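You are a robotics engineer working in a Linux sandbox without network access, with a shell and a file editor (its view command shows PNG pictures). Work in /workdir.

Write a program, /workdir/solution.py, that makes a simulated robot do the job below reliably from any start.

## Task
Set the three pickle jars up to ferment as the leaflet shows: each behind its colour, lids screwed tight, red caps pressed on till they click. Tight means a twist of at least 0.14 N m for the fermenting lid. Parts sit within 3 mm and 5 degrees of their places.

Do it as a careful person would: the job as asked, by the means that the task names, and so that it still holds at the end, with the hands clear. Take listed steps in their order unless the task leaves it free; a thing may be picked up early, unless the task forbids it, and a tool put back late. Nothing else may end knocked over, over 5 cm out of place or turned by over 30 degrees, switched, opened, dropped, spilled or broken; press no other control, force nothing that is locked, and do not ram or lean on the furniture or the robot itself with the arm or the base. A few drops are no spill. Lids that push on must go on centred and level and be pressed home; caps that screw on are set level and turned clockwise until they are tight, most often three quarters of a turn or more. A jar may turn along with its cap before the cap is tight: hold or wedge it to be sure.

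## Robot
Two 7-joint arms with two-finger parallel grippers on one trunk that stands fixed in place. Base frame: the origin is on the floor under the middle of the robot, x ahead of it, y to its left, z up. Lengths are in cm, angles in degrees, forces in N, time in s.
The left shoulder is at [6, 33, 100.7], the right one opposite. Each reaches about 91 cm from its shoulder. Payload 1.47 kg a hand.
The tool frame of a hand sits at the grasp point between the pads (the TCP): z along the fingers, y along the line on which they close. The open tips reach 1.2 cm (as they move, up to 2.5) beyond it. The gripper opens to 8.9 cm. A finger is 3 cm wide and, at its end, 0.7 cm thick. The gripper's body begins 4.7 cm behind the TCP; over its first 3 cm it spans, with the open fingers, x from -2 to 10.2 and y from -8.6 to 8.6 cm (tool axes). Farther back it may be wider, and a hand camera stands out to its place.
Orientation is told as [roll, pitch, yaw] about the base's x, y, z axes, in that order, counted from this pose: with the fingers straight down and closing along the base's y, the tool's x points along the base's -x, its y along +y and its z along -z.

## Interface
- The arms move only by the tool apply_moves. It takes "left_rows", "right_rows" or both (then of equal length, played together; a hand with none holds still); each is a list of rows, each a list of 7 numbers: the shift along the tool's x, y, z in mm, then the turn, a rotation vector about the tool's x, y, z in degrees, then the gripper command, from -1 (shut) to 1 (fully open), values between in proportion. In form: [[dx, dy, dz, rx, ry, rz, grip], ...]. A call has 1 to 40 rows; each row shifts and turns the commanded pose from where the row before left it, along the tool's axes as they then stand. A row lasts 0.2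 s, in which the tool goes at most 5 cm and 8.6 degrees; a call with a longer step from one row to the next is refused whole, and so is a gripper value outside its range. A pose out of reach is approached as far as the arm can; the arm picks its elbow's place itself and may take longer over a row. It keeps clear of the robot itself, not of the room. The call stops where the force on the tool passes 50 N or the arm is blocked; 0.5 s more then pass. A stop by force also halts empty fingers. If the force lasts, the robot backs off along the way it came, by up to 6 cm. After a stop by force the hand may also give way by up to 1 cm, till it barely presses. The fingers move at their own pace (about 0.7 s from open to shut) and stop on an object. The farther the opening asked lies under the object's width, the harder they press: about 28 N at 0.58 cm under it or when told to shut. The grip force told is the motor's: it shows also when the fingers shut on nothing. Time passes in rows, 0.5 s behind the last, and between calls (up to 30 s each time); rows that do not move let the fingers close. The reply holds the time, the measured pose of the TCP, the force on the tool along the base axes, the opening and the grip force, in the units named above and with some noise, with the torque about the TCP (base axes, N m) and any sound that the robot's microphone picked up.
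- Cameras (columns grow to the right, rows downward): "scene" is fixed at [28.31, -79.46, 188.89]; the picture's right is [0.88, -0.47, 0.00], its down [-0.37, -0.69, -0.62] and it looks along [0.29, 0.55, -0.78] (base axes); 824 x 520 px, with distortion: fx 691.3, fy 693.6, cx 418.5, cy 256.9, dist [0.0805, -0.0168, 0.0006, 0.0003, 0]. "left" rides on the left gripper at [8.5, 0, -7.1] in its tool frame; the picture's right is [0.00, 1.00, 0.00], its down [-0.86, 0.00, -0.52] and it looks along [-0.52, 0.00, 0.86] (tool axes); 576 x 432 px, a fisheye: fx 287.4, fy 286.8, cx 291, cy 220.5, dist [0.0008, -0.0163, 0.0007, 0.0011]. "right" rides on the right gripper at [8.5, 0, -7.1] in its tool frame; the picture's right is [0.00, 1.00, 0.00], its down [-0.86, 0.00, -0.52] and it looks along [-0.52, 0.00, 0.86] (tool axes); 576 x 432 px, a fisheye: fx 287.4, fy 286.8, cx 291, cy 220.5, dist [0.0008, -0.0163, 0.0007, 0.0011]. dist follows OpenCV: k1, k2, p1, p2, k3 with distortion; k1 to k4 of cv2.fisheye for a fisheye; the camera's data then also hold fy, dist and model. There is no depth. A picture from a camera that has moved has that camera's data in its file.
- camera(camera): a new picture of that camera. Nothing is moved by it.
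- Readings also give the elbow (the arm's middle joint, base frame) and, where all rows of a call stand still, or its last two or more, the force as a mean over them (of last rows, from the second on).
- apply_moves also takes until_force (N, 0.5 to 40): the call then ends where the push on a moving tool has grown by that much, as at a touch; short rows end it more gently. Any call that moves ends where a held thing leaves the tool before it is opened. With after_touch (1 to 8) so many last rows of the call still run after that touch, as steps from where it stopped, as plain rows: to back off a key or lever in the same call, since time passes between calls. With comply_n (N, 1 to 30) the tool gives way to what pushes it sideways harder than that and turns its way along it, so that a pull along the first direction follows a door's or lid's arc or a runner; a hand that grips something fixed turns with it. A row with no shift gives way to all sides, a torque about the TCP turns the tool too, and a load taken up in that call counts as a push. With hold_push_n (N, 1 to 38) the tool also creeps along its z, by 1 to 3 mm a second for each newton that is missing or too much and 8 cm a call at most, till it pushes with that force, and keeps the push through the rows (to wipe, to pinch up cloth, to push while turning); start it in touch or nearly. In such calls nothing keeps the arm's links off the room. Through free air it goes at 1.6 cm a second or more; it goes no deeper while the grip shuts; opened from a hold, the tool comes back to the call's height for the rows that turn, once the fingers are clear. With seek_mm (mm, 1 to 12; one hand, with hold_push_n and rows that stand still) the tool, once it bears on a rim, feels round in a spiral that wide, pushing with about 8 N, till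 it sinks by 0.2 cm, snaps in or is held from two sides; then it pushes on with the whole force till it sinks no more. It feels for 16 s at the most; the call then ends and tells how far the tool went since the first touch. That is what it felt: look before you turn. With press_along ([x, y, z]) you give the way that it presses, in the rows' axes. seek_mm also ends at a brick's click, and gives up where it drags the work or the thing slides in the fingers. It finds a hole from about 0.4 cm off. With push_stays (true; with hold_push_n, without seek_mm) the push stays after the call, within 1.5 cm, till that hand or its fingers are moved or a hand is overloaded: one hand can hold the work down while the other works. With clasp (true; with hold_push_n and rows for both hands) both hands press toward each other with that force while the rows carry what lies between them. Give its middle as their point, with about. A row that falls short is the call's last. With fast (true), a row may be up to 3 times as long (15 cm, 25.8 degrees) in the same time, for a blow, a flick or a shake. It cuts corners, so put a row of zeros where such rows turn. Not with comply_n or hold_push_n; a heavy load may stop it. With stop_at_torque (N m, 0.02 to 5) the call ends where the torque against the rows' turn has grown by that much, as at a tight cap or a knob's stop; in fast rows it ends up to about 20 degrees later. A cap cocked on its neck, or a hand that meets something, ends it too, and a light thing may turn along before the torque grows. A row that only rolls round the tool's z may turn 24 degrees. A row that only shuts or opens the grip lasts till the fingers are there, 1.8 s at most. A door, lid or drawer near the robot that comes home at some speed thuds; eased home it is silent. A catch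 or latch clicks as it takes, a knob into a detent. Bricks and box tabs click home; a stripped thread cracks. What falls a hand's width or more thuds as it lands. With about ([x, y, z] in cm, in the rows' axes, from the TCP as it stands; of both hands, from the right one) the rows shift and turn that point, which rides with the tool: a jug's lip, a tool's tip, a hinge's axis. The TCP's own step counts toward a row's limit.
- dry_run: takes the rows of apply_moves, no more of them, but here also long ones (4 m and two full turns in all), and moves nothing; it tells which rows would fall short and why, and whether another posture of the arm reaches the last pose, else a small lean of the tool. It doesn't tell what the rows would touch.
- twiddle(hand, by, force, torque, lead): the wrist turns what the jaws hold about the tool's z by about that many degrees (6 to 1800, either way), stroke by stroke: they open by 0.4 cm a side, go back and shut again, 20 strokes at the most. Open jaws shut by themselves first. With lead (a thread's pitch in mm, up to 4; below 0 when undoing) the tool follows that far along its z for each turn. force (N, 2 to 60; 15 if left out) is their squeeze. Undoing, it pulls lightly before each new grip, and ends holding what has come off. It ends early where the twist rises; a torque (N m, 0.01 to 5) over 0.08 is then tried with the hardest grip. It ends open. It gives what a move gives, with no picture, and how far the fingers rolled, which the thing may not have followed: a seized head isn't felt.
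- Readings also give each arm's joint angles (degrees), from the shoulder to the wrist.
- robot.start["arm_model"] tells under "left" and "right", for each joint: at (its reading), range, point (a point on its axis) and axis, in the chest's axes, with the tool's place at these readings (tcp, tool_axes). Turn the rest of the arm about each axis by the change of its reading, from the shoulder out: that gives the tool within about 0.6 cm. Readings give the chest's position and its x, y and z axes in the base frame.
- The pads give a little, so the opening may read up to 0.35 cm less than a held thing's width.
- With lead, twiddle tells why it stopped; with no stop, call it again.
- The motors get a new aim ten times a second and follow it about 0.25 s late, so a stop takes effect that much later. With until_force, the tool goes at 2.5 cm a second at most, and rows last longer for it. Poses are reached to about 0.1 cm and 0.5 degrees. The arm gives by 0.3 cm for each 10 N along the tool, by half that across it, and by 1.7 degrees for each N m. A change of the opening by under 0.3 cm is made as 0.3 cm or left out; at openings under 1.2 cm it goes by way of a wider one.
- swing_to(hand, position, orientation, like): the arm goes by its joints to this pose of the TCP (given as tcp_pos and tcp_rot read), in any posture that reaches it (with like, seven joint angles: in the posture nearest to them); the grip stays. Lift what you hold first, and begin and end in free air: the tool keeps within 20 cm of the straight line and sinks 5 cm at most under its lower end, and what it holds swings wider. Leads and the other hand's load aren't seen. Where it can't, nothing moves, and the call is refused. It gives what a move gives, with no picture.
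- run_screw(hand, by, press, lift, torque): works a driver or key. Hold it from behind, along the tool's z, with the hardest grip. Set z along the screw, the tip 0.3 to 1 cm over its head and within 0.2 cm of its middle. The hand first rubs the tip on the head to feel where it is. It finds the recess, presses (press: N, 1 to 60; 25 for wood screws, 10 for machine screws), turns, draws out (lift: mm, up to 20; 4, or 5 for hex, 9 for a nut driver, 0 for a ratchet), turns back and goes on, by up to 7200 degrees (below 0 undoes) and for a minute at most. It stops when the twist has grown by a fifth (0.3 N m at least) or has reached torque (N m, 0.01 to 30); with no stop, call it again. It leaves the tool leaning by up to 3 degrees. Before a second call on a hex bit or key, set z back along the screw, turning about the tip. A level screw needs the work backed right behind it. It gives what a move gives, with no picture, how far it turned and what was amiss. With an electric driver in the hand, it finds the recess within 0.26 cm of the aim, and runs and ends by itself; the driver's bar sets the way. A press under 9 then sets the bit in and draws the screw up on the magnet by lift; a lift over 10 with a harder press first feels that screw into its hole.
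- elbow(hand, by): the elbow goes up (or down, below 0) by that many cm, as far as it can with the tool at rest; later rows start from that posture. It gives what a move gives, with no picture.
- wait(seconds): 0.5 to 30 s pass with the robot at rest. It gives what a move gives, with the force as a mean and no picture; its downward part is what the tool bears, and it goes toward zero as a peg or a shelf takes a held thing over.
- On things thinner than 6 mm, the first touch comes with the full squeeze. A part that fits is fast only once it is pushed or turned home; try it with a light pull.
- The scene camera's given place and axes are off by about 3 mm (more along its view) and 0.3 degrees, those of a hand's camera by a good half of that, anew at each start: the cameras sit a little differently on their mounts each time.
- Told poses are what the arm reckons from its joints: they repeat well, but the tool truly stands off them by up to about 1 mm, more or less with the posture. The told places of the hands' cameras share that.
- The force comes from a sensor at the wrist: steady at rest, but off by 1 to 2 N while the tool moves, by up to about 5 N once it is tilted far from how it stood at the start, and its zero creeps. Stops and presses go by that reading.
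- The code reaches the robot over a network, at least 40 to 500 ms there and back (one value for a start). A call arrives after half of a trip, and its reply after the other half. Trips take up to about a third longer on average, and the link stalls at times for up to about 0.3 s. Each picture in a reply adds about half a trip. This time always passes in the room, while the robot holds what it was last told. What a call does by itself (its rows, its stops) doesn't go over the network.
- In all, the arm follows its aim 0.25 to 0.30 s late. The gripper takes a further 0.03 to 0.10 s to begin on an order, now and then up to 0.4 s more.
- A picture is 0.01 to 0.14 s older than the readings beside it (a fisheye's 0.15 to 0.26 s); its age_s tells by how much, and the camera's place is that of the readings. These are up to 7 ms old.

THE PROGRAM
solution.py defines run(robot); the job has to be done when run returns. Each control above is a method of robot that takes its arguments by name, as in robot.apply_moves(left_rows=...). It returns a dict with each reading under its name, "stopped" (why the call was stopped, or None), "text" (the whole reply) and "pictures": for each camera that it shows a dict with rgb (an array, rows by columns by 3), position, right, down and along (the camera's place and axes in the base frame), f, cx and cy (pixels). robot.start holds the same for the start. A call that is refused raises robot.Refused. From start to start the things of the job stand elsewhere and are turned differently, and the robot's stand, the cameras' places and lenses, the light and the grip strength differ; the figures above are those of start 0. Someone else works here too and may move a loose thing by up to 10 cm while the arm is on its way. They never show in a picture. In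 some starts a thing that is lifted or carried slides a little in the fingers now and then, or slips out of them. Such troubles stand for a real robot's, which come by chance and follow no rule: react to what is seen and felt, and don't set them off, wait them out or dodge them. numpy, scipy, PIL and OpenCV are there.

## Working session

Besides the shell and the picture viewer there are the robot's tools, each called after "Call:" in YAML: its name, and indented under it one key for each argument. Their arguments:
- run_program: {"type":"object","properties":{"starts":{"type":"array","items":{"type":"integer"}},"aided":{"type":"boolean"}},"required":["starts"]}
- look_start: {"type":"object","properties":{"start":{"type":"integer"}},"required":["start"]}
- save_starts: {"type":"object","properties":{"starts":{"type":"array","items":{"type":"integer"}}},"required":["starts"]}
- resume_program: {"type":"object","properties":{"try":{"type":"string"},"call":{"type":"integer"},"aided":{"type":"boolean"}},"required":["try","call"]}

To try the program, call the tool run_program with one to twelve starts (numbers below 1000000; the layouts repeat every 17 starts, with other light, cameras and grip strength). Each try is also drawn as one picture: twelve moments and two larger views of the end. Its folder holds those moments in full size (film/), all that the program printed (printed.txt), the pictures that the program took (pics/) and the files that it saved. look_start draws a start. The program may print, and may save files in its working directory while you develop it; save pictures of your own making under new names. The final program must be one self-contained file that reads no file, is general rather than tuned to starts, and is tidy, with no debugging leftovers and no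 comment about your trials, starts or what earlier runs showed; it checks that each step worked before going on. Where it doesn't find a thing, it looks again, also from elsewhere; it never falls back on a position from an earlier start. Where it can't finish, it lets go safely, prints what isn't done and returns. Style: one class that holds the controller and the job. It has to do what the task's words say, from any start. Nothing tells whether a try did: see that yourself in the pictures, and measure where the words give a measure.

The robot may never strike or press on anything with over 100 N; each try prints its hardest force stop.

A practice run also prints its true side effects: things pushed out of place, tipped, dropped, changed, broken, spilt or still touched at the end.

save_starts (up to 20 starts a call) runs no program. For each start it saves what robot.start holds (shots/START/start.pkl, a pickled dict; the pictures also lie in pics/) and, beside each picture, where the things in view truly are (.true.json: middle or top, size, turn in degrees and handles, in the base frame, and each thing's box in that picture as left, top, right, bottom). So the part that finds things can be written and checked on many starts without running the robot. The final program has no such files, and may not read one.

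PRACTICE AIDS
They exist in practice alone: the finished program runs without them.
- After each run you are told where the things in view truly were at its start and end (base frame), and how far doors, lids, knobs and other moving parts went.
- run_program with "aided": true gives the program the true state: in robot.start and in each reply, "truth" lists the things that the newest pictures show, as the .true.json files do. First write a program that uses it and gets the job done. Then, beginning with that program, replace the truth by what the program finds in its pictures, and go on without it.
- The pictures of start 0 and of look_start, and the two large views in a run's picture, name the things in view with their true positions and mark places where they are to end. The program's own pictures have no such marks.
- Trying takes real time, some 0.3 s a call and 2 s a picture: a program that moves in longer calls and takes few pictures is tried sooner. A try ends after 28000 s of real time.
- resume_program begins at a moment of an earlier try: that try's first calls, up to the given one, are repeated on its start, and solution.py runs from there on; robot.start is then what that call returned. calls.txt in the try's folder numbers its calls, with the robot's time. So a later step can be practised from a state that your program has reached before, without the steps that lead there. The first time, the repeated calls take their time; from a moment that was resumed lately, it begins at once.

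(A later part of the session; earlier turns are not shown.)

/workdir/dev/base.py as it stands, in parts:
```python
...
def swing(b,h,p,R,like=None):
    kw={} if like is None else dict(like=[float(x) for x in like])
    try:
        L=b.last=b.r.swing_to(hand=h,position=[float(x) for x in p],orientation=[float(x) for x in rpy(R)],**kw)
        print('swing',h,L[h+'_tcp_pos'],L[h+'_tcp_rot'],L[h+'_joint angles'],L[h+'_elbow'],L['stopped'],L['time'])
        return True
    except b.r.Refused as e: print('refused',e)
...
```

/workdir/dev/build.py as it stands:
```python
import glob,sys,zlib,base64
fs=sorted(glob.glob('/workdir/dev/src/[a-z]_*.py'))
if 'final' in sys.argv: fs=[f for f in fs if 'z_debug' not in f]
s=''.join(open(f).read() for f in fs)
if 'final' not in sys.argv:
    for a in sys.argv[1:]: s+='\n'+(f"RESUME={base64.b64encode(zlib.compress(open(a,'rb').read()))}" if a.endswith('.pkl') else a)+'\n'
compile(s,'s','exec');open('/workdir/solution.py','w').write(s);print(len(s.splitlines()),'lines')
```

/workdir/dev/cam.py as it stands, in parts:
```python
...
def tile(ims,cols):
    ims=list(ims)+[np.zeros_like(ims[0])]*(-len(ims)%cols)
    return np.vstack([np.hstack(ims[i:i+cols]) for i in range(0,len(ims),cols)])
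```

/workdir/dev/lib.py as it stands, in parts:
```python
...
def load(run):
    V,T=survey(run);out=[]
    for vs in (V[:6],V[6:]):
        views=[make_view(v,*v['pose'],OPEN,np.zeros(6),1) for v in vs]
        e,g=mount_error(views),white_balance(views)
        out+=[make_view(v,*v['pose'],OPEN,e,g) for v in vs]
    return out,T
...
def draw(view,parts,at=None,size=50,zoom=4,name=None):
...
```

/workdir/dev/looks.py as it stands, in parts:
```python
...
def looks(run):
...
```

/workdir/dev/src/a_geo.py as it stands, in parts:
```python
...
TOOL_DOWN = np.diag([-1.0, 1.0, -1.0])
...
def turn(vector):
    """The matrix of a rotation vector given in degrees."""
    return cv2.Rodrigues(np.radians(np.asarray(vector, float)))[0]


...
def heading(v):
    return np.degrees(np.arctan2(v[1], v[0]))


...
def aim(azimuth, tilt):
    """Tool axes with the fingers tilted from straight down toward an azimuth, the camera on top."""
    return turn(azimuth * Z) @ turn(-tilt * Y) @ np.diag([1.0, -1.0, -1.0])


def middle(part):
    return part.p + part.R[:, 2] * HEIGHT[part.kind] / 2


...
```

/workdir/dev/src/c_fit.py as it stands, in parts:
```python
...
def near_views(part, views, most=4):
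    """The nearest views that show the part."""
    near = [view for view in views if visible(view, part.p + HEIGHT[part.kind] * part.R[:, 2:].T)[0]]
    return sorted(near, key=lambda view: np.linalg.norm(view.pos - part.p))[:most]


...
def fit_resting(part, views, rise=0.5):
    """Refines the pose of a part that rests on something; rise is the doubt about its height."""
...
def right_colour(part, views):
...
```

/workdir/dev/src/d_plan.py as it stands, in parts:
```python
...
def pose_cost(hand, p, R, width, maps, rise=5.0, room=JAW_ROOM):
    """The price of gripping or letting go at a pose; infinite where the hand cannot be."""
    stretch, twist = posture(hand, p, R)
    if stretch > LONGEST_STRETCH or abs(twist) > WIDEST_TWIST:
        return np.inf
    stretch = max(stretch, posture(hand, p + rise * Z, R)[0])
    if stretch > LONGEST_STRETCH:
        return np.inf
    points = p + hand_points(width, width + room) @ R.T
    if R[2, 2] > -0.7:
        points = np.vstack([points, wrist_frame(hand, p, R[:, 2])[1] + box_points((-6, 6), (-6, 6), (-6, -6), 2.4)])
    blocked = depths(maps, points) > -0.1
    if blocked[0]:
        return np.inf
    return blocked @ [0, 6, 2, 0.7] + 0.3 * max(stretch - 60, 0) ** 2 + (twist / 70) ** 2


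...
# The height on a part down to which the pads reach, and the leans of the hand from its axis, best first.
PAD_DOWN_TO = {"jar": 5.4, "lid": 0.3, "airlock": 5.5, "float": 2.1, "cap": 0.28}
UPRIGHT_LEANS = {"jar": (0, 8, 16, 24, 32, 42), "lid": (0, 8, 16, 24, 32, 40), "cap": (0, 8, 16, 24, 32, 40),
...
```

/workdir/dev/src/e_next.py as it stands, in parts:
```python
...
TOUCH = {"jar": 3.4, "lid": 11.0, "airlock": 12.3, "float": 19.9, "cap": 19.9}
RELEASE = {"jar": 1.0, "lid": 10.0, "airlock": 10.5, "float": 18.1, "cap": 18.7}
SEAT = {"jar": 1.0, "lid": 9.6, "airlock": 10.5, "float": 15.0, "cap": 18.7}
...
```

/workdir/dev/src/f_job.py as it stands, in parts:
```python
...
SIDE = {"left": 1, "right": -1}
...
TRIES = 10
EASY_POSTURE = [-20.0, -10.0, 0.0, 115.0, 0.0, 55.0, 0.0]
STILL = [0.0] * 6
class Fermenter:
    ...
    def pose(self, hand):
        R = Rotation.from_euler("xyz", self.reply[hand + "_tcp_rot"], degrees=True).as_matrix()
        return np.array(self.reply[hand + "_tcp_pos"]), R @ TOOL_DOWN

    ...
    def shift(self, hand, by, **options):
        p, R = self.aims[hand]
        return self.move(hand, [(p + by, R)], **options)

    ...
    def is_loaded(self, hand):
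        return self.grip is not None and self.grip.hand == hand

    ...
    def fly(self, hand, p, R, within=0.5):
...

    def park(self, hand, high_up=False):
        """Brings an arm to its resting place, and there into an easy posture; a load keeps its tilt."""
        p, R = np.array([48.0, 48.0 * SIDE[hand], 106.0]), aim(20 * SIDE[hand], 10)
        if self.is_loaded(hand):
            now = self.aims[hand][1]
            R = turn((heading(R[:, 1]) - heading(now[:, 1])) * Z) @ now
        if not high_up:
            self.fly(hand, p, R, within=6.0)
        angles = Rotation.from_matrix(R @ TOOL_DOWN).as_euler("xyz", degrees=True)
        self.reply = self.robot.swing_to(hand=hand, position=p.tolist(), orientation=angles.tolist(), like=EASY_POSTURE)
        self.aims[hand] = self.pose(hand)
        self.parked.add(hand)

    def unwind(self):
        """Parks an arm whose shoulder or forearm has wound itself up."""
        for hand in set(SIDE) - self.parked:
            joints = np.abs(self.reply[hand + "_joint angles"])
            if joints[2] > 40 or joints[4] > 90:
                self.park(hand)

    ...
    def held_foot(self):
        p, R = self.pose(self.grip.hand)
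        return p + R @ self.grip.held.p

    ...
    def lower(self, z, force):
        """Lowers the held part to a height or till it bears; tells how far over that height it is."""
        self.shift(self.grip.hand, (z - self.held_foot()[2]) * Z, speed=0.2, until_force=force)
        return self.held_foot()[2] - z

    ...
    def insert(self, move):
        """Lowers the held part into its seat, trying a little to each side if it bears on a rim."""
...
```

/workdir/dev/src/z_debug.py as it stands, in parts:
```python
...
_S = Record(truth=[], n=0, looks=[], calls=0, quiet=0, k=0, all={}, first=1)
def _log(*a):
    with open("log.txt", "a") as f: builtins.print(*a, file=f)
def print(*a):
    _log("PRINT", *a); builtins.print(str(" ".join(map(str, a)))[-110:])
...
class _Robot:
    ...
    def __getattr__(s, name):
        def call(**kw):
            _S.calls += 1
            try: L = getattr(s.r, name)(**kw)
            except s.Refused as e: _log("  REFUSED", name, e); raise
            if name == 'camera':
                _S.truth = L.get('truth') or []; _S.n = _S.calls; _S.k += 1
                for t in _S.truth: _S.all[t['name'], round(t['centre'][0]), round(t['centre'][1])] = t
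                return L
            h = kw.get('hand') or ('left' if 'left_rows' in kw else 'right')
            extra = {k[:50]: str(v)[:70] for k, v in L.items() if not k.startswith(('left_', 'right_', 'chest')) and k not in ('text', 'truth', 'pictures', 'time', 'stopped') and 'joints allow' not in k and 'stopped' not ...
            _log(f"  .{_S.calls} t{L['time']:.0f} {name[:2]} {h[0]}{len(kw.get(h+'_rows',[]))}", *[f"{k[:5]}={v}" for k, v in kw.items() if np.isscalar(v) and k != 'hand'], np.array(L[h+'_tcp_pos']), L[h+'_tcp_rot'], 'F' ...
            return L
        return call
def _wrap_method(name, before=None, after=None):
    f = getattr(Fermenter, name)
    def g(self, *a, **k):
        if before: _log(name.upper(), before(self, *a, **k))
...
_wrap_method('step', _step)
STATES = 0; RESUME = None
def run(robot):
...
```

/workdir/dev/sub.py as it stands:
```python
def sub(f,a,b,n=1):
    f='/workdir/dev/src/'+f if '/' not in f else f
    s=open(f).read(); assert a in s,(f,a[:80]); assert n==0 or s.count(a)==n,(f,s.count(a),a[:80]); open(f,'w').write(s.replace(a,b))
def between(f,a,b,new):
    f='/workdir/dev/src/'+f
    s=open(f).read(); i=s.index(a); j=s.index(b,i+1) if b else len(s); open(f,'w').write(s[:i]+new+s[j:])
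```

View /workdir/dev/a.png

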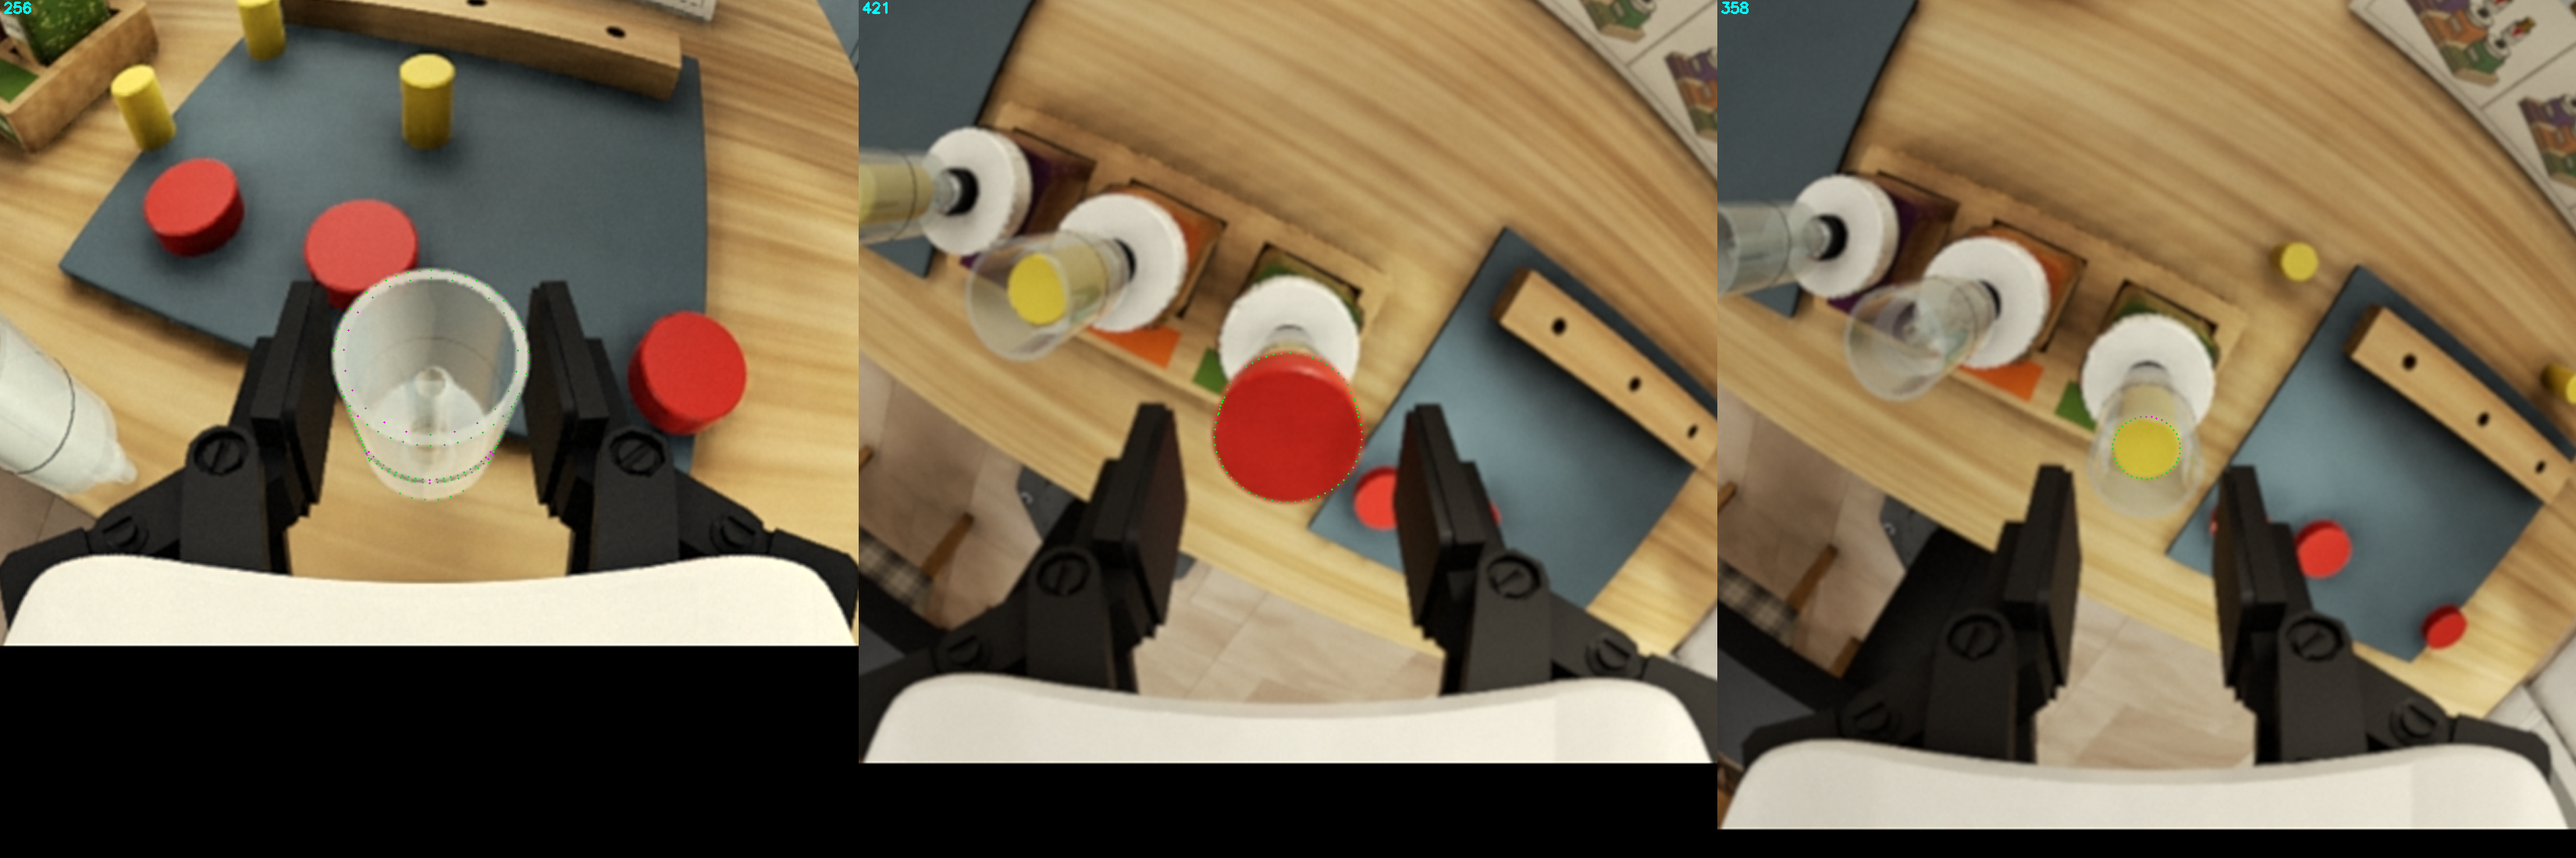

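```bash
cd /workdir && python3 - <<'E'
import sys; sys.path.insert(0,'dev')
from sub import *
between('f_job.py','    def park(self','    def unwind(self','''    def swing(self, hand, p, R):
        """Takes an arm by its joints to a pose, in an easy posture; tells whether there was a way."""
        angles = Rotation.from_matrix(R @ TOOL_DOWN).as_euler("xyz", degrees=True).tolist()
        try:
            self.reply = self.robot.swing_to(hand=hand, position=p.tolist(), orientation=angles, like=EASY_POSTURE)
        except self.robot.Refused:
            return False
        self.aims[hand] = self.pose(hand)
        return True

    def park(self, hand, high_up=False):
        """Brings an arm to its resting place, and there into an easy posture; a load keeps its tilt."""
        p, R = np.array([61.0, 56.0 * SIDE[hand], 104.0]), aim(22 * SIDE[hand], 10)
        if self.is_loaded(hand):
            now = self.aims[hand][1]
            R = turn((heading(R[:, 1]) - heading(now[:, 1])) * Z) @ now
        if not (high_up and self.swing(hand, p, R)):
            self.fly(hand, p, R, within=6.0)
            self.swing(hand, p, R)
        self.parked.add(hand)

''')
sub('f_job.py','EASY_POSTURE = [-20.0, -10.0, 0.0, 115.0, 0.0, 55.0, 0.0]','EASY_POSTURE = [-22.0, 15.0, 0.0, 90.0, 0.0, 55.0, 0.0]')
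sub('d_plan.py','''0.3 * max(stretch - 60, 0) ** 2 + (twist / 70) ** 2''','''0.3 * max(stretch - 60, (40 - stretch) / 4, 0) ** 2 + (twist / 70) ** 2''')
sub('z_debug.py','''(L['stopped'] or '')[8:100], extra or '')
''','''(L['stopped'] or '')[8:100], extra or '')
            if WATCH and L[h+'_tcp_pos'][2] > 90:
                T = s.r.camera(camera=h).get('truth'); _S.calls += 1; _S.k += 1
                near = [t for t in T if np.linalg.norm(np.subtract(t['centre'], L[h+'_tcp_pos'])[:2]) < 3 and t['centre'][2] > 78]
                _log('    WATCH', *[f"{t['name'][-5:]} {t['centre']} t{t['tilt']} y{t['yaw']:.0f}" for t in near])
''')
sub('z_debug.py','STATES = 0; RESUME = None','STATES = 0; RESUME = None; WATCH = 0')
E
ls runs/016_start118/state3*; grep -n "STEP\|PICK" runs/016_start118/log.txt | tail -12 | cut -c1-90; python3 dev/build.py WATCH=1 runs/016_start118/state395.pkl
```

```text
runs/016_start118/state30.pkl
runs/016_start118/state314.pkl
runs/016_start118/state339.pkl
runs/016_start118/state358.pkl
runs/016_start118/state374.pkl
runs/016_start118/state395.pkl
412:STEP after call 339
413:PICK float [ 68.57 -26.94  76.95] right lean 12  cost 0.0
437:STEP after call 358
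438:PICK float [ 83.32 -32.94  75.87] right lean 24  cost 0.8
459:STEP after call 374
460:PICK float [78.14 -9.94 75.97] right lean 34  cost 4.4
486:STEP after call 395
487:PICK cap [ 61.55 -38.92  75.82] right lean 16  cost 0.8
519:STEP after call 421
520:PICK cap [ 61.78 -16.82  75.9 ] left lean 16  cost 1.2
555:STEP after call 450
556:PICK cap [ 62.96 -23.21  75.92] right lean 24  cost 1.8
1670 lines
```

Call:
resume_program:
  try: "016_start118"
  call: 395
  aided: true

```text
start 118: the program ran to its end; ended at 949 s after 137 calls; force stops 0; side effects: none; picture: runs/017_start118/film.png
truly, at the start (base frame, cm): jar stand middle [67.7, 2.9, 75.7], turned -86.0 degrees; red cabbage jar middle [76.3, 23.0, 80.0], turned -86.0 degrees; airlock middle [75.6, -43.1, 75.6], turned -102.0 degrees; airlock float middle [83.3, -33.0, 75.8], turned -23.0 degrees; carrot jar middle [74.8, 41.3, 80.0], turned -86.0 degrees; airlock middle [68.8, -14.8, 76.7], turned -44.0 degrees; airlock float middle [68.5, -27.0, 76.8], turned -90.0 degrees; gherkin jar middle [75.2, 33.1, 80.0], turned -80.0 degrees; airlock middle [51.8, -13.3, 78.7], turned -95.0 degrees; airlock float middle [78.1, -10.0, 75.8], turned 153.0 degrees; fermenting lid middle [62.9, 40.4, 76.3], turned -86.0 degrees; dust cap middle [61.7, -16.9, 75.7], turned 103.0 degrees; fermenting lid middle [64.4, 30.7, 76.3], turned -37.0 degrees; dust cap middle [62.9, -23.3, 75.7], turned -114.0 degrees; fermenting lid middle [64.3, 22.1, 76.3], turned -86.0 degrees; dust cap middle [61.5, -39.0, 75.7], turned 36.0 degrees
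truly, at the end (base frame, cm): jar stand middle [67.7, 2.9, 75.7], turned -86.0 degrees; red cabbage jar middle [68.4, 11.2, 80.0], turned -89.0 degrees; airlock middle [68.9, 3.0, 89.2], turned -164.0 degrees; airlock float middle [69.0, 2.9, 90.8], turned 10.0 degrees; carrot jar middle [68.9, 3.0, 80.0], turned -88.0 degrees; airlock middle [68.4, 11.2, 89.2], turned 120.0 degrees; airlock float middle [69.5, -4.9, 90.8], turned -59.0 degrees; gherkin jar middle [69.4, -5.2, 80.0], turned -89.0 degrees; airlock middle [69.4, -5.2, 89.2], turned -80.0 degrees; airlock float middle [68.4, 11.2, 90.8], turned 102.0 degrees; fermenting lid middle [68.4, 11.2, 85.0], turned -133.0 degrees; dust cap middle [68.4, 11.2, 93.5], turned 148.0 degrees; fermenting lid middle [68.9, 3.0, 85.0], turned -99.0 degrees; dust cap middle [68.9, 3.0, 93.5], turned -99.0 degrees; fermenting lid middle [69.4, -5.2, 85.0], turned -89.0 degrees; dust cap middle [69.4, -5.2, 93.5], turned 65.0 degrees
```

```bash
cd /workdir && cat > dev/watch.sh <<'E'
grep -E "WATCH|^  \.|PRESS" runs/$1/log.txt | sed -E 's/ q \[.*\] / /; s/ +/ /g; s/,//g; s/\b0\./\./g' | awk '/WATCH/{if($0==last)next; last=$0} {print}' | awk -v n=$2 '/PRESS/{c++} c==n' | head -${3:-24} | cut -c1-200
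E
sh dev/watch.sh 017_start118 1 20
```

```text
PRESS ('right' 26)
 .17 t820 ap r2 [69.45 -5.13 95.77] [.0 16.1 -150.0] F [-.4 -.7 .1] T [.09 -.06 .03] w 3.92 
 .19 t822 ap r5 [69.49 -5.13 95.76] [.0 16.2 -150.0] F [-1.4 -1.2 4.5] T [.08 .03 .03] w 3.92 
 WATCH float [69.6 -4.9 90.8] t3 y-60 n jar [69.4 -5.2 80.0] t0 y-89 rlock [69.5 -5.1 89.2] t1 y-80 g lid [69.4 -5.2 85.0] t0 y-89 t cap [69.5 -5.1 93.6] t0 y65
 .21 t824 ap r5 [69.42 -5.16 95.74] [.0 16.5 -150.0] F [-1.1 -1.0 8.6] T [.07 .04 .03] w 3.92 
 WATCH float [69.5 -4.9 90.8] t3 y-60 n jar [69.4 -5.2 80.0] t0 y-89 rlock [69.4 -5.2 89.2] t0 y-80 g lid [69.4 -5.2 85.0] t0 y-89 t cap [69.5 -5.1 93.6] t0 y65
 .23 t826 ap r5 [69.44 -5.16 95.73] [.0 16.7 -150.0] F [-2.0 -1.3 12.8] T [.08 .08 .04] w 3.92 
 .25 t828 ap r5 [69.47 -5.14 95.72] [.1 17.0 -150.0] F [-2.6 -2.1 17.0] T [.1 .08 .03] w 3.92 
 WATCH float [69.6 -4.9 90.8] t3 y-60 n jar [69.4 -5.2 80.0] t0 y-89 rlock [69.5 -5.1 89.2] t0 y-80 g lid [69.4 -5.2 85.0] t0 y-89 t cap [69.5 -5.1 93.6] t0 y65
 .27 t829 ap r5 [69.47 -5.16 95.71] [.1 17.3 -150.0] F [-2.6 -1.5 19.6] T [.1 .07 .04] w 3.92 
 WATCH float [69.6 -4.9 90.8] t3 y-60 n jar [69.4 -5.2 80.0] t0 y-89 rlock [69.5 -5.2 89.2] t0 y-80 g lid [69.4 -5.2 85.0] t0 y-89 t cap [69.5 -5.1 93.6] t0 y65
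 .29 t831 ap r5 [69.45 -5.17 95.69] [.1 17.7 -150.0] F [-2.2 -1.3 23.2] T [.1 .02 .03] w 3.92 
 WATCH float [69.6 -4.9 90.8] t3 y-60 n jar [69.4 -5.2 80.0] t0 y-89 rlock [69.5 -5.2 89.2] t0 y-80 g lid [69.4 -5.2 84.9] t0 y-89 t cap [69.5 -5.1 93.5] t1 y65
 .31 t832 ap r4 [69.4 -5.16 95.6 ] [.1 17.9 -150.0] F [-1.9 -1.2 25.2] T [.12 -.01 .03] w 3.92 {'heard': 'snap'}
 WATCH float [69.6 -4.9 90.8] t3 y-60 n jar [69.4 -5.2 80.0] t0 y-89 rlock [69.5 -5.2 89.2] t0 y-80 g lid [69.4 -5.2 84.9] t0 y-89 t cap [69.5 -5.1 93.5] t0 y65
 .33 t835 ap r10 [69.5 -5.09 95.6 ] [.0 16.4 -150.0] F [.5 -.4 2.3] T [.15 -.18 .04] w 3.92 
 WATCH float [69.6 -4.8 90.8] t3 y-60 n jar [69.4 -5.2 80.0] t0 y-89 rlock [69.5 -5.1 89.2] t1 y-80 g lid [69.4 -5.2 85.0] t0 y-89 t cap [69.5 -5.1 93.5] t1 y65
 .35 t836 ap r1 [69.4 -5.14 95.54] [.1 16.4 -150.0] F [-.7 -.7 .3] T [.1 -.1 .02] w 4.87 
 WATCH float [69.5 -4.9 90.8] t3 y-59 n jar [69.4 -5.2 80.0] t0 y-89 rlock [69.4 -5.2 89.2] t0 y-80 g lid [69.4 -5.2 85.0] t0 y-89 t cap [69.4 -5.2 93.5] t0 y65
 .37 t838 ap r4 [69.45 -5.18 98.31] [.1 16.4 -150.0] F [-.3 -.7 .1] T [.09 -.06 .03] w 4.87 
```

```bash
cd /workdir && sh dev/watch.sh 017_start118 0 30 | tail -14; sh dev/watch.sh 017_start118 1 70 | tail -9;  sh dev/watch.sh 017_start118 2 70 | grep WATCH | cut -c1-120
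```

```text
 .1 t800 ap r39 [ 61.51 -38.88 80.59] [-.2 16.0 -179.8] F [-.3 -.3 .2] T [.05 -.05 .03] w 3.16 
 .2 t801 ap r1 [ 61.51 -38.87 80.59] [-.2 16.0 -179.8] F [-.4 -.7 .2] T [.1 -.06 .04] w 4.84 
 .4 t803 ap r8 until=6 [ 61.49 -38.94 77.85] [-.2 16.0 -179.8] F [-.7 -.6 .2] T [.09 -.11 .05] w 4.84 
 .6 t805 ap r1 [ 61.49 -38.94 77.88] [-.2 16.0 -179.8] F [-.4 -.7 .2] T [.1 -.07 .05] w 3.92 
 .7 t812 ap r32 [66.32 -6.95 99.22] [.0 16.1 -150.0] F [-.4 -.7 .1] T [.09 -.06 .03] w 3.92 
 WATCH t cap [66.4 -7.0 97.1] t0 y65
 .10 t815 ap r8 [69.33 -5.17 97.72] [.0 16.1 -150.0] F [-.4 -.5 .0] T [.07 -.07 .01] w 3.92 
 WATCH float [69.4 -5.2 90.8] t0 y-60 n jar [69.4 -5.2 80.0] t0 y-89 rlock [69.4 -5.2 89.2] t0 y-80 g lid [69.4 -5.2 85.0] t0 y-89 t cap [69.4 -5.2 95.6] t0 y65
 .13 t816 ap r3 [69.36 -5.15 97.51] [.0 16.1 -150.0] F [-.4 -.5 .0] T [.07 -.07 .02] w 3.92 
 WATCH float [69.4 -5.2 90.8] t0 y-60 n jar [69.4 -5.2 80.0] t0 y-89 rlock [69.4 -5.2 89.2] t0 y-80 g lid [69.4 -5.2 85.0] t0 y-89 t cap [69.4 -5.1 95.4] t0 y65
 .15 t819 ap r12 until=3.0 [69.44 -5.13 95.76] [.0 16.1 -150.0] F [-.4 -.8 .2] T [.1 -.05 .03] w 3.92 in row 11 (right hand): the force on the tool changed by as much as was asked; the commanded 
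 WATCH float [69.5 -4.9 90.8] t3 y-60 n jar [69.4 -5.2 80.0] t0 y-89 rlock [69.4 -5.2 89.2] t0 y-81 g lid [69.4 -5.2 85.0] t0 y-89 t cap [69.5 -5.1 93.6] t0 y65
 WATCH e jar [68.4 11.2 80.0] t0 y-89 rlock [68.4 11.2 89.2] t0 y120 float [68.4 11.2 90.8] t0 y102 g lid [68.4 11.2 85.0] t0 y-133 t cap [68.5 11.2 95.3] t0 y148
 .60 t874 ap l2 [68.37 11.23 97.61] [.1 16.2 165.1] F [.0 .1 .1] T [-.01 .01 -.01] w 4.0 
 .62 t875 ap l2 [68.21 11.16 97.59] [.1 16.2 165.1] F [-.2 .2 .5] T [-.03 -.01 -.01] w 4.0 
 WATCH e jar [68.4 11.2 80.0] t0 y-89 rlock [68.4 11.2 89.2] t0 y120 float [68.4 11.2 90.8] t0 y102 g lid [68.4 11.2 85.0] t0 y-133 t cap [68.4 11.1 95.3] t0 y148
 .64 t876 ap l2 [68.37 11.21 97.57] [.1 16.2 165.1] F [-.2 .5 .2] T [-.07 -.03 -.01] w 4.0 
 WATCH e jar [68.4 11.2 80.0] t0 y-89 rlock [68.4 11.2 89.2] t0 y120 float [68.4 11.2 90.8] t0 y102 g lid [68.4 11.2 85.0] t0 y-133 t cap [68.5 11.2 95.3] t0 y148
 .66 t877 ap l2 [68.33 11.23 97.6 ] [.1 16.2 165.1] F [.0 .2 .1] T [-.03 .0 -.01] w 4.0 
 .68 t880 ap l12 until=3.0 [68.3 11.2 95.9] [.1 16.2 165.1] F [-.2 .4 .8] T [-.03 .02 -.01] w 4.0 in row 10 (left hand): the force on the tool changed by as much as was asked; the commanded 
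 WATCH e jar [68.4 11.2 80.0] t0 y-89 rlock [68.4 11.2 89.2] t0 y120 float [68.4 11.2 90.8] t0 y102 g lid [68.4 11.2 85.0] t0 y-133 t cap [68.4 11.2 93.6] t0 y148
 WATCH e jar [68.4 11.2 80.0] t0 y-89 rlock [68.4 11.2 89.2] t0 y120 float [68.4 11.2 90.8] t0 y102 g lid [68.4 11.2 85.
 WATCH e jar [68.4 11.2 80.0] t0 y-89 rlock [68.4 11.1 89.2] t0 y120 float [68.4 11.1 90.8] t0 y102 g lid [68.4 11.2 85.
 WATCH e jar [68.4 11.2 80.0] t0 y-89 rlock [68.5 11.1 89.2] t0 y120 float [68.5 11.1 90.8] t0 y102 g lid [68.4 11.2 85.
 WATCH e jar [68.4 11.2 80.0] t0 y-89 rlock [68.5 11.1 89.2] t0 y120 float [68.5 11.1 90.8] t0 y102 g lid [68.4 11.2 85.
 WATCH e jar [68.4 11.2 80.0] t0 y-89 rlock [68.4 11.1 89.2] t1 y120 float [68.4 11.1 90.8] t1 y102 g lid [68.4 11.2 85.
 WATCH e jar [68.4 11.2 80.0] t0 y-89 rlock [68.4 11.2 89.2] t0 y120 float [68.4 11.2 90.8] t0 y102 g lid [68.4 11.2 85.
 WATCH
 WATCH t cap [65.8 1.2 97.2] t0 y-99
 WATCH rlock [68.9 3.0 89.2] t0 y-164 float [69.0 3.0 90.8] t0 y10 t jar [68.9 3.0 80.0] t0 y-88 g lid [68.9 3.0 85.0] t
 WATCH rlock [68.9 3.0 89.2] t0 y-164 float [69.0 3.0 90.8] t0 y10 t jar [68.9 3.0 80.0] t0 y-88 g lid [68.9 3.0 85.0] t
 WATCH rlock [68.9 3.0 89.2] t0 y-164 float [69.0 3.0 90.8] t0 y10 t jar [68.9 3.0 80.0] t0 y-88 g lid [68.9 3.0 85.0] t
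 WATCH rlock [68.9 3.0 89.2] t0 y-164 float [69.0 3.0 90.8] t0 y10 t jar [68.9 3.0 80.0] t0 y-88 g lid [68.9 3.0 85.0] t
 WATCH rlock [69.0 3.0 89.2] t0 y-164 float [69.1 3.0 90.8] t0 y10 t jar [68.9 3.0 80.0] t0 y-88 g lid [68.9 3.0 85.0] t
```

```bash
cd /workdir && python3 - <<'E'
import sys; sys.path.insert(0,'dev')
from sub import *
sub('f_job.py','''        self.shift(self.grip.hand, (z - self.held_foot()[2]) * Z, speed=0.2, until_force=force)
''','''        speed = 0.06 if self.grip.held.kind == "cap" else 0.2
        self.shift(self.grip.hand, (z - self.held_foot()[2]) * Z, speed=speed, until_force=force)
''')
E
python3 dev/build.py WATCH=1 runs/016_start118/state395.pkl
```

```text
1671 lines
```

Call:
resume_program:
  try: "016_start118"
  call: 395
  aided: true

```text
start 118: the program ran to its end; ended at 958 s after 129 calls; force stops 0; side effects: none; picture: runs/018_start118/film.png
truly, at the start (base frame, cm): jar stand middle [67.7, 2.9, 75.7], turned -86.0 degrees; red cabbage jar middle [76.3, 23.0, 80.0], turned -86.0 degrees; airlock middle [75.6, -43.1, 75.6], turned -102.0 degrees; airlock float middle [83.3, -33.0, 75.8], turned -23.0 degrees; carrot jar middle [74.8, 41.3, 80.0], turned -86.0 degrees; airlock middle [68.8, -14.8, 76.7], turned -44.0 degrees; airlock float middle [68.5, -27.0, 76.8], turned -90.0 degrees; gherkin jar middle [75.2, 33.1, 80.0], turned -80.0 degrees; airlock middle [51.8, -13.3, 78.7], turned -95.0 degrees; airlock float middle [78.1, -10.0, 75.8], turned 153.0 degrees; fermenting lid middle [62.9, 40.4, 76.3], turned -86.0 degrees; dust cap middle [61.7, -16.9, 75.7], turned 103.0 degrees; fermenting lid middle [64.4, 30.7, 76.3], turned -37.0 degrees; dust cap middle [62.9, -23.3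, 75.7], turned -114.0 degrees; fermenting lid middle [64.3, 22.1, 76.3], turned -86.0 degrees; dust cap middle [61.5, -39.0, 75.7], turned 36.0 degrees
truly, at the end (base frame, cm): jar stand middle [67.7, 2.9, 75.7], turned -86.0 degrees; red cabbage jar middle [68.4, 11.2, 80.0], turned -89.0 degrees; airlock middle [68.9, 3.0, 89.2], turned -164.0 degrees; airlock float middle [69.1, 2.9, 90.8], turned 10.0 degrees; carrot jar middle [68.9, 3.0, 80.0], turned -88.0 degrees; airlock middle [68.4, 11.2, 89.2], turned 120.0 degrees; airlock float middle [69.4, -5.2, 90.8], turned -60.0 degrees; gherkin jar middle [69.4, -5.2, 80.0], turned -89.0 degrees; airlock middle [69.4, -5.2, 89.2], turned -80.0 degrees; airlock float middle [68.4, 11.2, 90.8], turned 102.0 degrees; fermenting lid middle [68.4, 11.2, 85.0], turned -133.0 degrees; dust cap middle [68.4, 11.2, 93.5], turned 148.0 degrees; fermenting lid middle [68.9, 3.0, 85.0], turned -99.0 degrees; dust cap middle [68.9, 3.0, 93.5], turned -100.0 degrees; fermenting lid middle [69.4, -5.2, 85.0], turned -89.0 degrees; dust cap middle [69.4, -5.2, 93.5], turned 66.0 degrees
```

```bash
cd /workdir && sh dev/watch.sh 018_start118 0 30 | tail -4; sh dev/watch.sh 018_start118 1 22 | cut -c1-170
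```

```text
 .14 t818 ap r3 [69.35 -5.21 97.46] [-.1 16.3 -150.0] F [-.4 -.5 .1] T [.07 -.06 .03] w 3.92 
 WATCH float [69.4 -5.2 90.8] t0 y-60 n jar [69.4 -5.2 80.0] t0 y-89 rlock [69.4 -5.2 89.2] t0 y-80 g lid [69.4 -5.2 85.0] t0 y-89 t cap [69.4 -5.2 95.3] t0 y66
 .16 t825 ap r38 until=3.0 [69.31 -5.2 95.77] [-.1 16.3 -150.0] F [-.4 -.5 .6] T [.07 -.07 .02] w 3.92 in row 32 (right hand): the force on the tool changed by as much as was asked; the commanded 
 WATCH float [69.4 -5.2 90.8] t0 y-60 n jar [69.4 -5.2 80.0] t0 y-89 rlock [69.4 -5.2 89.2] t0 y-80 g lid [69.4 -5.2 85.0] t0 y-89 t cap [69.3 -5.2 93.6] t0 y66
PRESS ('right' 26)
 .18 t826 ap r2 [69.31 -5.2 95.77] [-.1 16.3 -150.0] F [-.5 -.6 .4] T [.09 -.08 .03] w 3.92 
 WATCH float [69.4 -5.2 90.8] t0 y-60 n jar [69.4 -5.2 80.0] t0 y-89 rlock [69.4 -5.2 89.2] t0 y-80 g lid [69.4 -5.2 85.0] t0 y-89 t cap [69.4 -5.2 93.6] t0 y66
 .20 t828 ap r5 [69.36 -5.19 95.76] [-.1 16.4 -150.0] F [-1.0 -.8 4.9] T [.09 -.01 .04] w 3.92 
 .22 t829 ap r5 [69.32 -5.21 95.75] [.0 16.8 -149.9] F [-.1 -.7 9.1] T [.08 .0 .03] w 3.92 
 WATCH float [69.4 -5.2 90.8] t0 y-60 n jar [69.4 -5.2 80.0] t0 y-89 rlock [69.4 -5.2 89.2] t0 y-80 g lid [69.4 -5.2 85.0] t0 y-89 t cap [69.4 -5.2 93.6] t1 y66
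 .24 t831 ap r5 [69.36 -5.21 95.74] [.0 16.9 -149.9] F [-1.5 -1.0 13.5] T [.03 .05 .02] w 3.92 
 .26 t833 ap r5 [69.39 -5.19 95.73] [.1 17.2 -149.9] F [-2.4 -1.7 17.1] T [.05 .03 .03] w 3.92 
 WATCH float [69.4 -5.2 90.8] t0 y-60 n jar [69.4 -5.2 80.0] t0 y-89 rlock [69.4 -5.2 89.2] t0 y-80 g lid [69.4 -5.2 85.0] t0 y-89 t cap [69.5 -5.2 93.6] t0 y66
 .28 t834 ap r5 [69.38 -5.21 95.72] [.1 17.6 -149.9] F [-1.9 -1.3 20.9] T [.1 .05 .03] w 3.92 
 WATCH float [69.4 -5.2 90.8] t0 y-60 n jar [69.4 -5.2 80.0] t0 y-89 rlock [69.4 -5.2 89.2] t0 y-80 g lid [69.4 -5.2 84.9] t0 y-89 t cap [69.5 -5.2 93.6] t0 y66
 .30 t836 ap r5 [69.35 -5.24 95.7 ] [.1 18.1 -149.8] F [-1.5 -1.0 24.6] T [.11 .0 .04] w 3.92 
 WATCH float [69.4 -5.2 90.8] t0 y-60 n jar [69.4 -5.2 80.0] t0 y-89 rlock [69.4 -5.2 89.2] t0 y-80 g lid [69.4 -5.2 84.9] t0 y-89 t cap [69.5 -5.2 93.5] t1 y66
 .32 t838 ap r3 [69.33 -5.23 95.7 ] [.2 18.2 -149.9] F [-.7 -1.2 25.2] T [.12 -.05 .03] w 3.92 
 WATCH float [69.4 -5.2 90.8] t0 y-60 n jar [69.4 -5.2 80.0] t0 y-89 rlock [69.4 -5.2 89.2] t0 y-80 g lid [69.4 -5.2 84.9] t0 y-89 t cap [69.4 -5.2 93.5] t1 y66
 .34 t839 ap r3 [69.34 -5.22 95.6 ] [.1 18.2 -149.9] F [-1.3 -1.5 25.5] T [.13 -.03 .04] w 3.92 {'heard': 'snap'}
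 WATCH float [69.4 -5.2 90.8] t0 y-60 n jar [69.4 -5.2 80.0] t0 y-89 rlock [69.4 -5.2 89.2] t0 y-80 g lid [69.4 -5.2 84.9] t0 y-89 t cap [69.4 -5.2 93.5] t0 y66
 .36 t842 ap r10 [69.37 -5.21 95.61] [-.1 16.6 -150.0] F [.9 -.2 2.2] T [.17 -.17 .04] w 3.92 
 WATCH float [69.4 -5.2 90.8] t0 y-60 n jar [69.4 -5.2 80.0] t0 y-89 rlock [69.4 -5.2 89.2] t0 y-80 g lid [69.4 -5.2 85.0] t0 y-89 t cap [69.4 -5.2 93.5] t0 y66
 .38 t843 ap r1 [69.3 -5.22 95.58] [.3 16.1 -149.9] F [-.2 -.9 .0] T [.13 -.04 .03] w 4.87 
 .40 t844 ap r4 [69.24 -5.22 98.25] [.2 16.1 -149.9] F [-.2 -.5 .2] T [.09 -.04 .02] w 4.87 
 .43 t851 ap r27 [ 61.01 -55.99 104.1 ] [.1 9.9 158.3] F [.2 -.6 -.1] T [.11 .01 .02] w 4.87 
```

```bash
cd /workdir && python3 - <<'E'
import sys; sys.path.insert(0,'dev')
from sub import *
sub('d_plan.py','"float": 2.1, "cap": 0.28}','"float": 2.8, "cap": 0.28}')
sub('e_next.py','"float": 18.1,','"float": 17.2,')
E
for r in 104 110; do grep -B5 -A3 "PRINT Trouble" runs/016_start$r/log.txt | sed -E 's/ q \[[^]]*\] / /' | cut -c1-250; grep -A14 "^SCENE" runs/016_start$r/log.txt | tail -15 | cut -c1-130 | grep -v "mat \|leaflet\|rack\|stand"; done;  grep -c "" runs/016_start117/log.txt
```

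```text
 fit_resting #33 airlock [85.84  4.59 78.75] sc 0.73 tilt 0.0 ERR [0.04 0.09 0.05] ttilt 0 tyaw 34.0 moved [-0.02  0.    0.12]
  .34 t105 ap l2 [85.32  4.77 81.56] [0.2, 68.0, 165.2] F [-1.0, 0.3, -0.7] T [-0.04, -0.14, -0.02] w 4.29  
  .35 t106 ap l1 [85.32  4.77 81.57] [0.1, 68.0, 165.2] F [-0.9, 0.4, -0.7] T [-0.04, -0.14, -0.03] w 3.36  
SET_DOWN [56.   16.   73.97]
  .36 t111 ap l21 [55.5 16.1 85.5] [0.0, 67.9, 165.2] F [-0.3, 0.7, 1.9] T [0.0, -0.18, -0.01] w 2.53 in row 21 (left hand): the held thing left the tool; the commanded pose is now the measured  
PRINT Trouble: the left hand was stopped on its way: stopped in row 21 (left hand): the held thing left the tool; the commanded pose is now the measured one
  .37 t112 ap l1 [55.49 16.11 85.51] [0.0, 67.8, 165.1] F [-0.6, 0.6, 0.2] T [-0.04, -0.17, -0.04] w 2.53  
  .38 t120 ap l34 [ 47.93  48.   106.01] [0.2, 10.1, -160.2] F [-0.4, -0.1, -0.4] T [0.02, -0.07, 0.0] w 2.53  
  .39 t124 sw l0 [ 48.02  47.99 106.03] [0.0, 10.2, -160.0] F [-0.4, -0.1, -0.1] T [0.01, -0.06, -0.02] w 2.53  
SCENE [42, 46, 48, 50, 52, 54, 56, 60, 62, 64, 66, 68, 70, 74, 76, 78, 80, 82, 84, 86, 88, 90, 94, 96, 98, 100, 102, 104, 106, 108
    purplejar [76.45 36.58 80.08] 0.59  True 
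    orangejar [75.59 54.94 80.08] 0.57  True 
    greenjar [77.16 46.49 80.1 ] 0.60  True 
    lid [63.63 54.36 76.39] 0.90   
    lid [64.52 35.97 76.4 ] 0.90   
    lid [64.07 45.17 76.39] 0.89   
    cap [ 60.17 -19.19  75.85] 0.83   
    cap [58.25 -5.31 75.78] 0.82   
    cap [ 58.73 -11.91  75.83] 0.79   
 fit_resting #428 cap [61.04 -9.5  75.83] sc 0.79 tilt 0.0 ERR [ 0.04 -0.    0.13] ttilt 0 tyaw -90.0 moved [-0.01  0.   -0.  ]
  .429 t944 ap l2 [61.   -9.48 78.  ] [0.3, 8.0, 134.9] F [0.0, -0.1, -0.3] T [0.0, -0.01, 0.03] w 4.93  
  .430 t945 ap l1 [61.   -9.49 78.02] [0.3, 8.0, 134.9] F [0.1, -0.1, -0.1] T [-0.01, 0.01, 0.03] w 3.96  
LINE_UP purple
  .431 t948 ap l31 [61.86 -4.7  83.99] [0.3, 7.9, 139.4] F [0.0, 0.1, -0.2] T [-0.03, -0.01, 0.02] w 3.17 in row 7 (left hand): the held thing left the tool; the commanded pose is now the measured o 
PRINT Trouble: the left hand was stopped on its way: stopped in row 7 (left hand): the held thing left the tool; the commanded pose is now the measured one
  .432 t948 ap l1 [61.85 -4.71 83.96] [0.3, 7.8, 139.4] F [-0.1, -0.1, -0.3] T [-0.01, -0.03, 0.03] w 3.17  
  .433 t955 ap l29 [ 48.    47.98 106.11] [0.2, 10.0, -159.9] F [-0.2, -0.1, -0.2] T [-0.02, -0.05, 0.02] w 3.17  
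  .434 t956 sw l0 [ 47.99  47.98 105.97] [0.2, 10.0, -159.9] F [0.0, -0.1, -0.3] T [-0.01, -0.03, 0.02] w 3.17  
SCENE [437, 442, 444, 446, 448, 450, 452, 456, 458, 461, 463, 465, 467] {'purple': 4, 'orange': 4, 'green': 4} 
    cap [ 61.97 -33.16  74.85] 0.82   
    cap [ 61.09 -17.06  75.92] 0.76   
    cap [61.4  -8.37 75.83] 0.69  
STEP after call 467
PICK cap [61.4  -8.37 75.83] left lean 8  cost 0.2
  .468 t1046 ap l35 [61.26 -8.29 80.62] [-0.1, 8.0, 149.8] F [-0.1, 0.0, -0.1] T [-0.01, -0.03, 0.03] w 8.89 q [39, 48, -3, 76, 1,
  .469 t1047 ap l1 [61.27 -8.28 80.62] [-0.1, 8.0, 149.9] F [-0.1, -0.2, -0.1] T [0.01, -0.03, 0.03] w 4.88 q [39, 48, -3, 76, 1, 
 fit_resting #470 cap [61.36 -8.3  75.82] sc 0.81 tilt 0.0 ERR [0.06 0.   0.12] ttilt 0 tyaw -79.0 moved [-0.04  0.07 -0.  ]
  .471 t1050 ap l8 until=6 [61.25 -8.28 77.89] [-0.1, 8.0, 149.8] F [-0.1, -0.2, -0.1] T [0.01, -0.02, 0.04] w 4.88 q [39, 50, -3,
582
```

View /workdir/runs/016_start117/film.png

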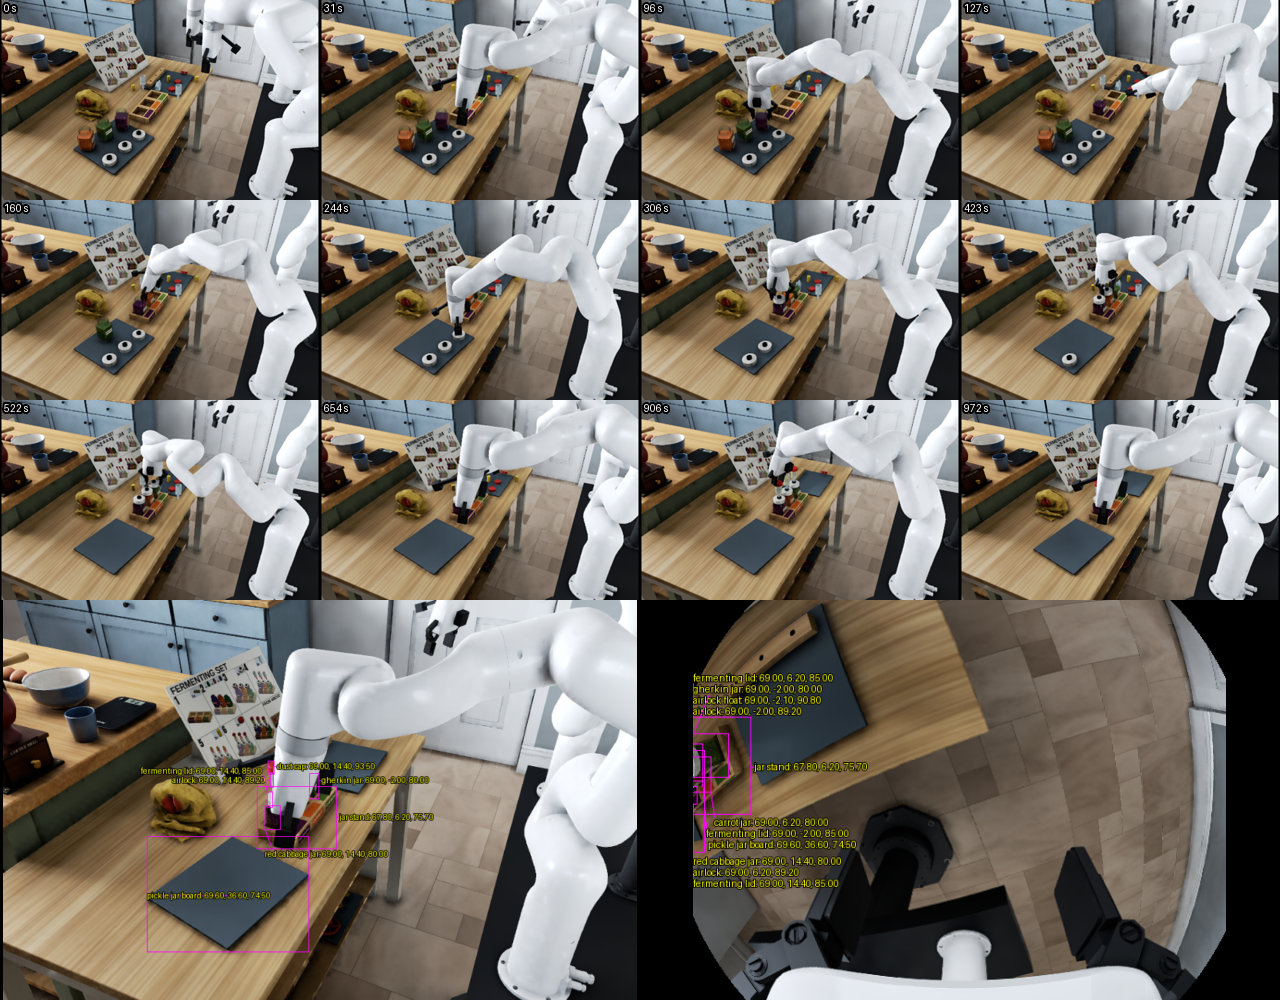

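```bash
cd /workdir && export OMP_NUM_THREADS=1 && grep -A21 "^SCENE" runs/016_start104/log.txt | grep -E "SCENE|airlock|float" | cut -c1-100; python3 - <<'E'
import sys; sys.path.insert(0,'dev')
from looks import *
view,L=looks('016_start104')
V=[view(n) for n in (42, 46, 48, 50, 52, 54, 56, 60, 62, 64, 66, 68, 70)]
sc=pickle.load(open(sorted(glob.glob('runs/016_start104/scene1*.pkl'))[-1],'rb'))
a=min([p for p in sc.loose if p.kind=='airlock'],key=lambda p:np.linalg.norm(middle(p)[:2]-[56,16]))
ims=[draw(v,[a],size=120,zoom=3) for v in near_views(a,V)]
print([round(fit_resting(a,[v]).score,2) for v in near_views(a,V)],fit_resting(a,near_views(a,V)).score,right_colour(a,near_views(a,V)))
cv2.imwrite('dev/a.png',tile(ims,4))
E
```

```text
SCENE [4, 6, 8, 10, 12, 14, 18, 20, 22, 24, 26, 28] {'purple': 0, 'orange': 0, 'green': 0} 
    float [55.66  7.41 75.8 ] 0.77   
    float [ 62.67 -27.18  76.84] 0.75   
    float [ 66.62 -15.51  76.79] 0.69   
    airlock [ 71.78 -26.72  76.59] 0.65 L  
    airlock [85.88  4.55 78.58] 0.60   
    airlock [ 54.45 -27.41  78.75] 0.47  
SCENE [42, 46, 48, 50, 52, 54, 56, 60, 62, 64, 66, 68, 70] {'purple': 0, 'orange': 0, 'green': 0} 
    float [ 62.66 -27.18  76.83] 0.76   
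    float [ 66.61 -15.52  76.79] 0.68   
    airlock [ 71.76 -26.72  76.6 ] 0.67 L  
    airlock [56.86 24.98 75.62] 0.61 L  
    airlock [ 54.44 -27.41  78.72] 0.45  
SCENE [42, 46, 48, 50, 52, 54, 56, 60, 62, 64, 66, 68, 70, 74, 76, 78, 80, 82, 84, 86, 88, 90, 94, 9
    float [ 62.65 -27.17  76.84] 0.76   
    float [55.69  7.46 75.73] 0.73   
    float [ 66.62 -15.51  76.81] 0.71   
    airlock [56.87 24.96 75.68] 0.71 L  
    airlock [ 71.77 -26.71  76.6 ] 0.68 L  
    airlock [ 54.45 -27.42  78.74] 0.48  
[np.float64(0.66), np.float64(0.75), np.float64(0.51), np.float64(0.56)] 0.6097354504224217 True
```

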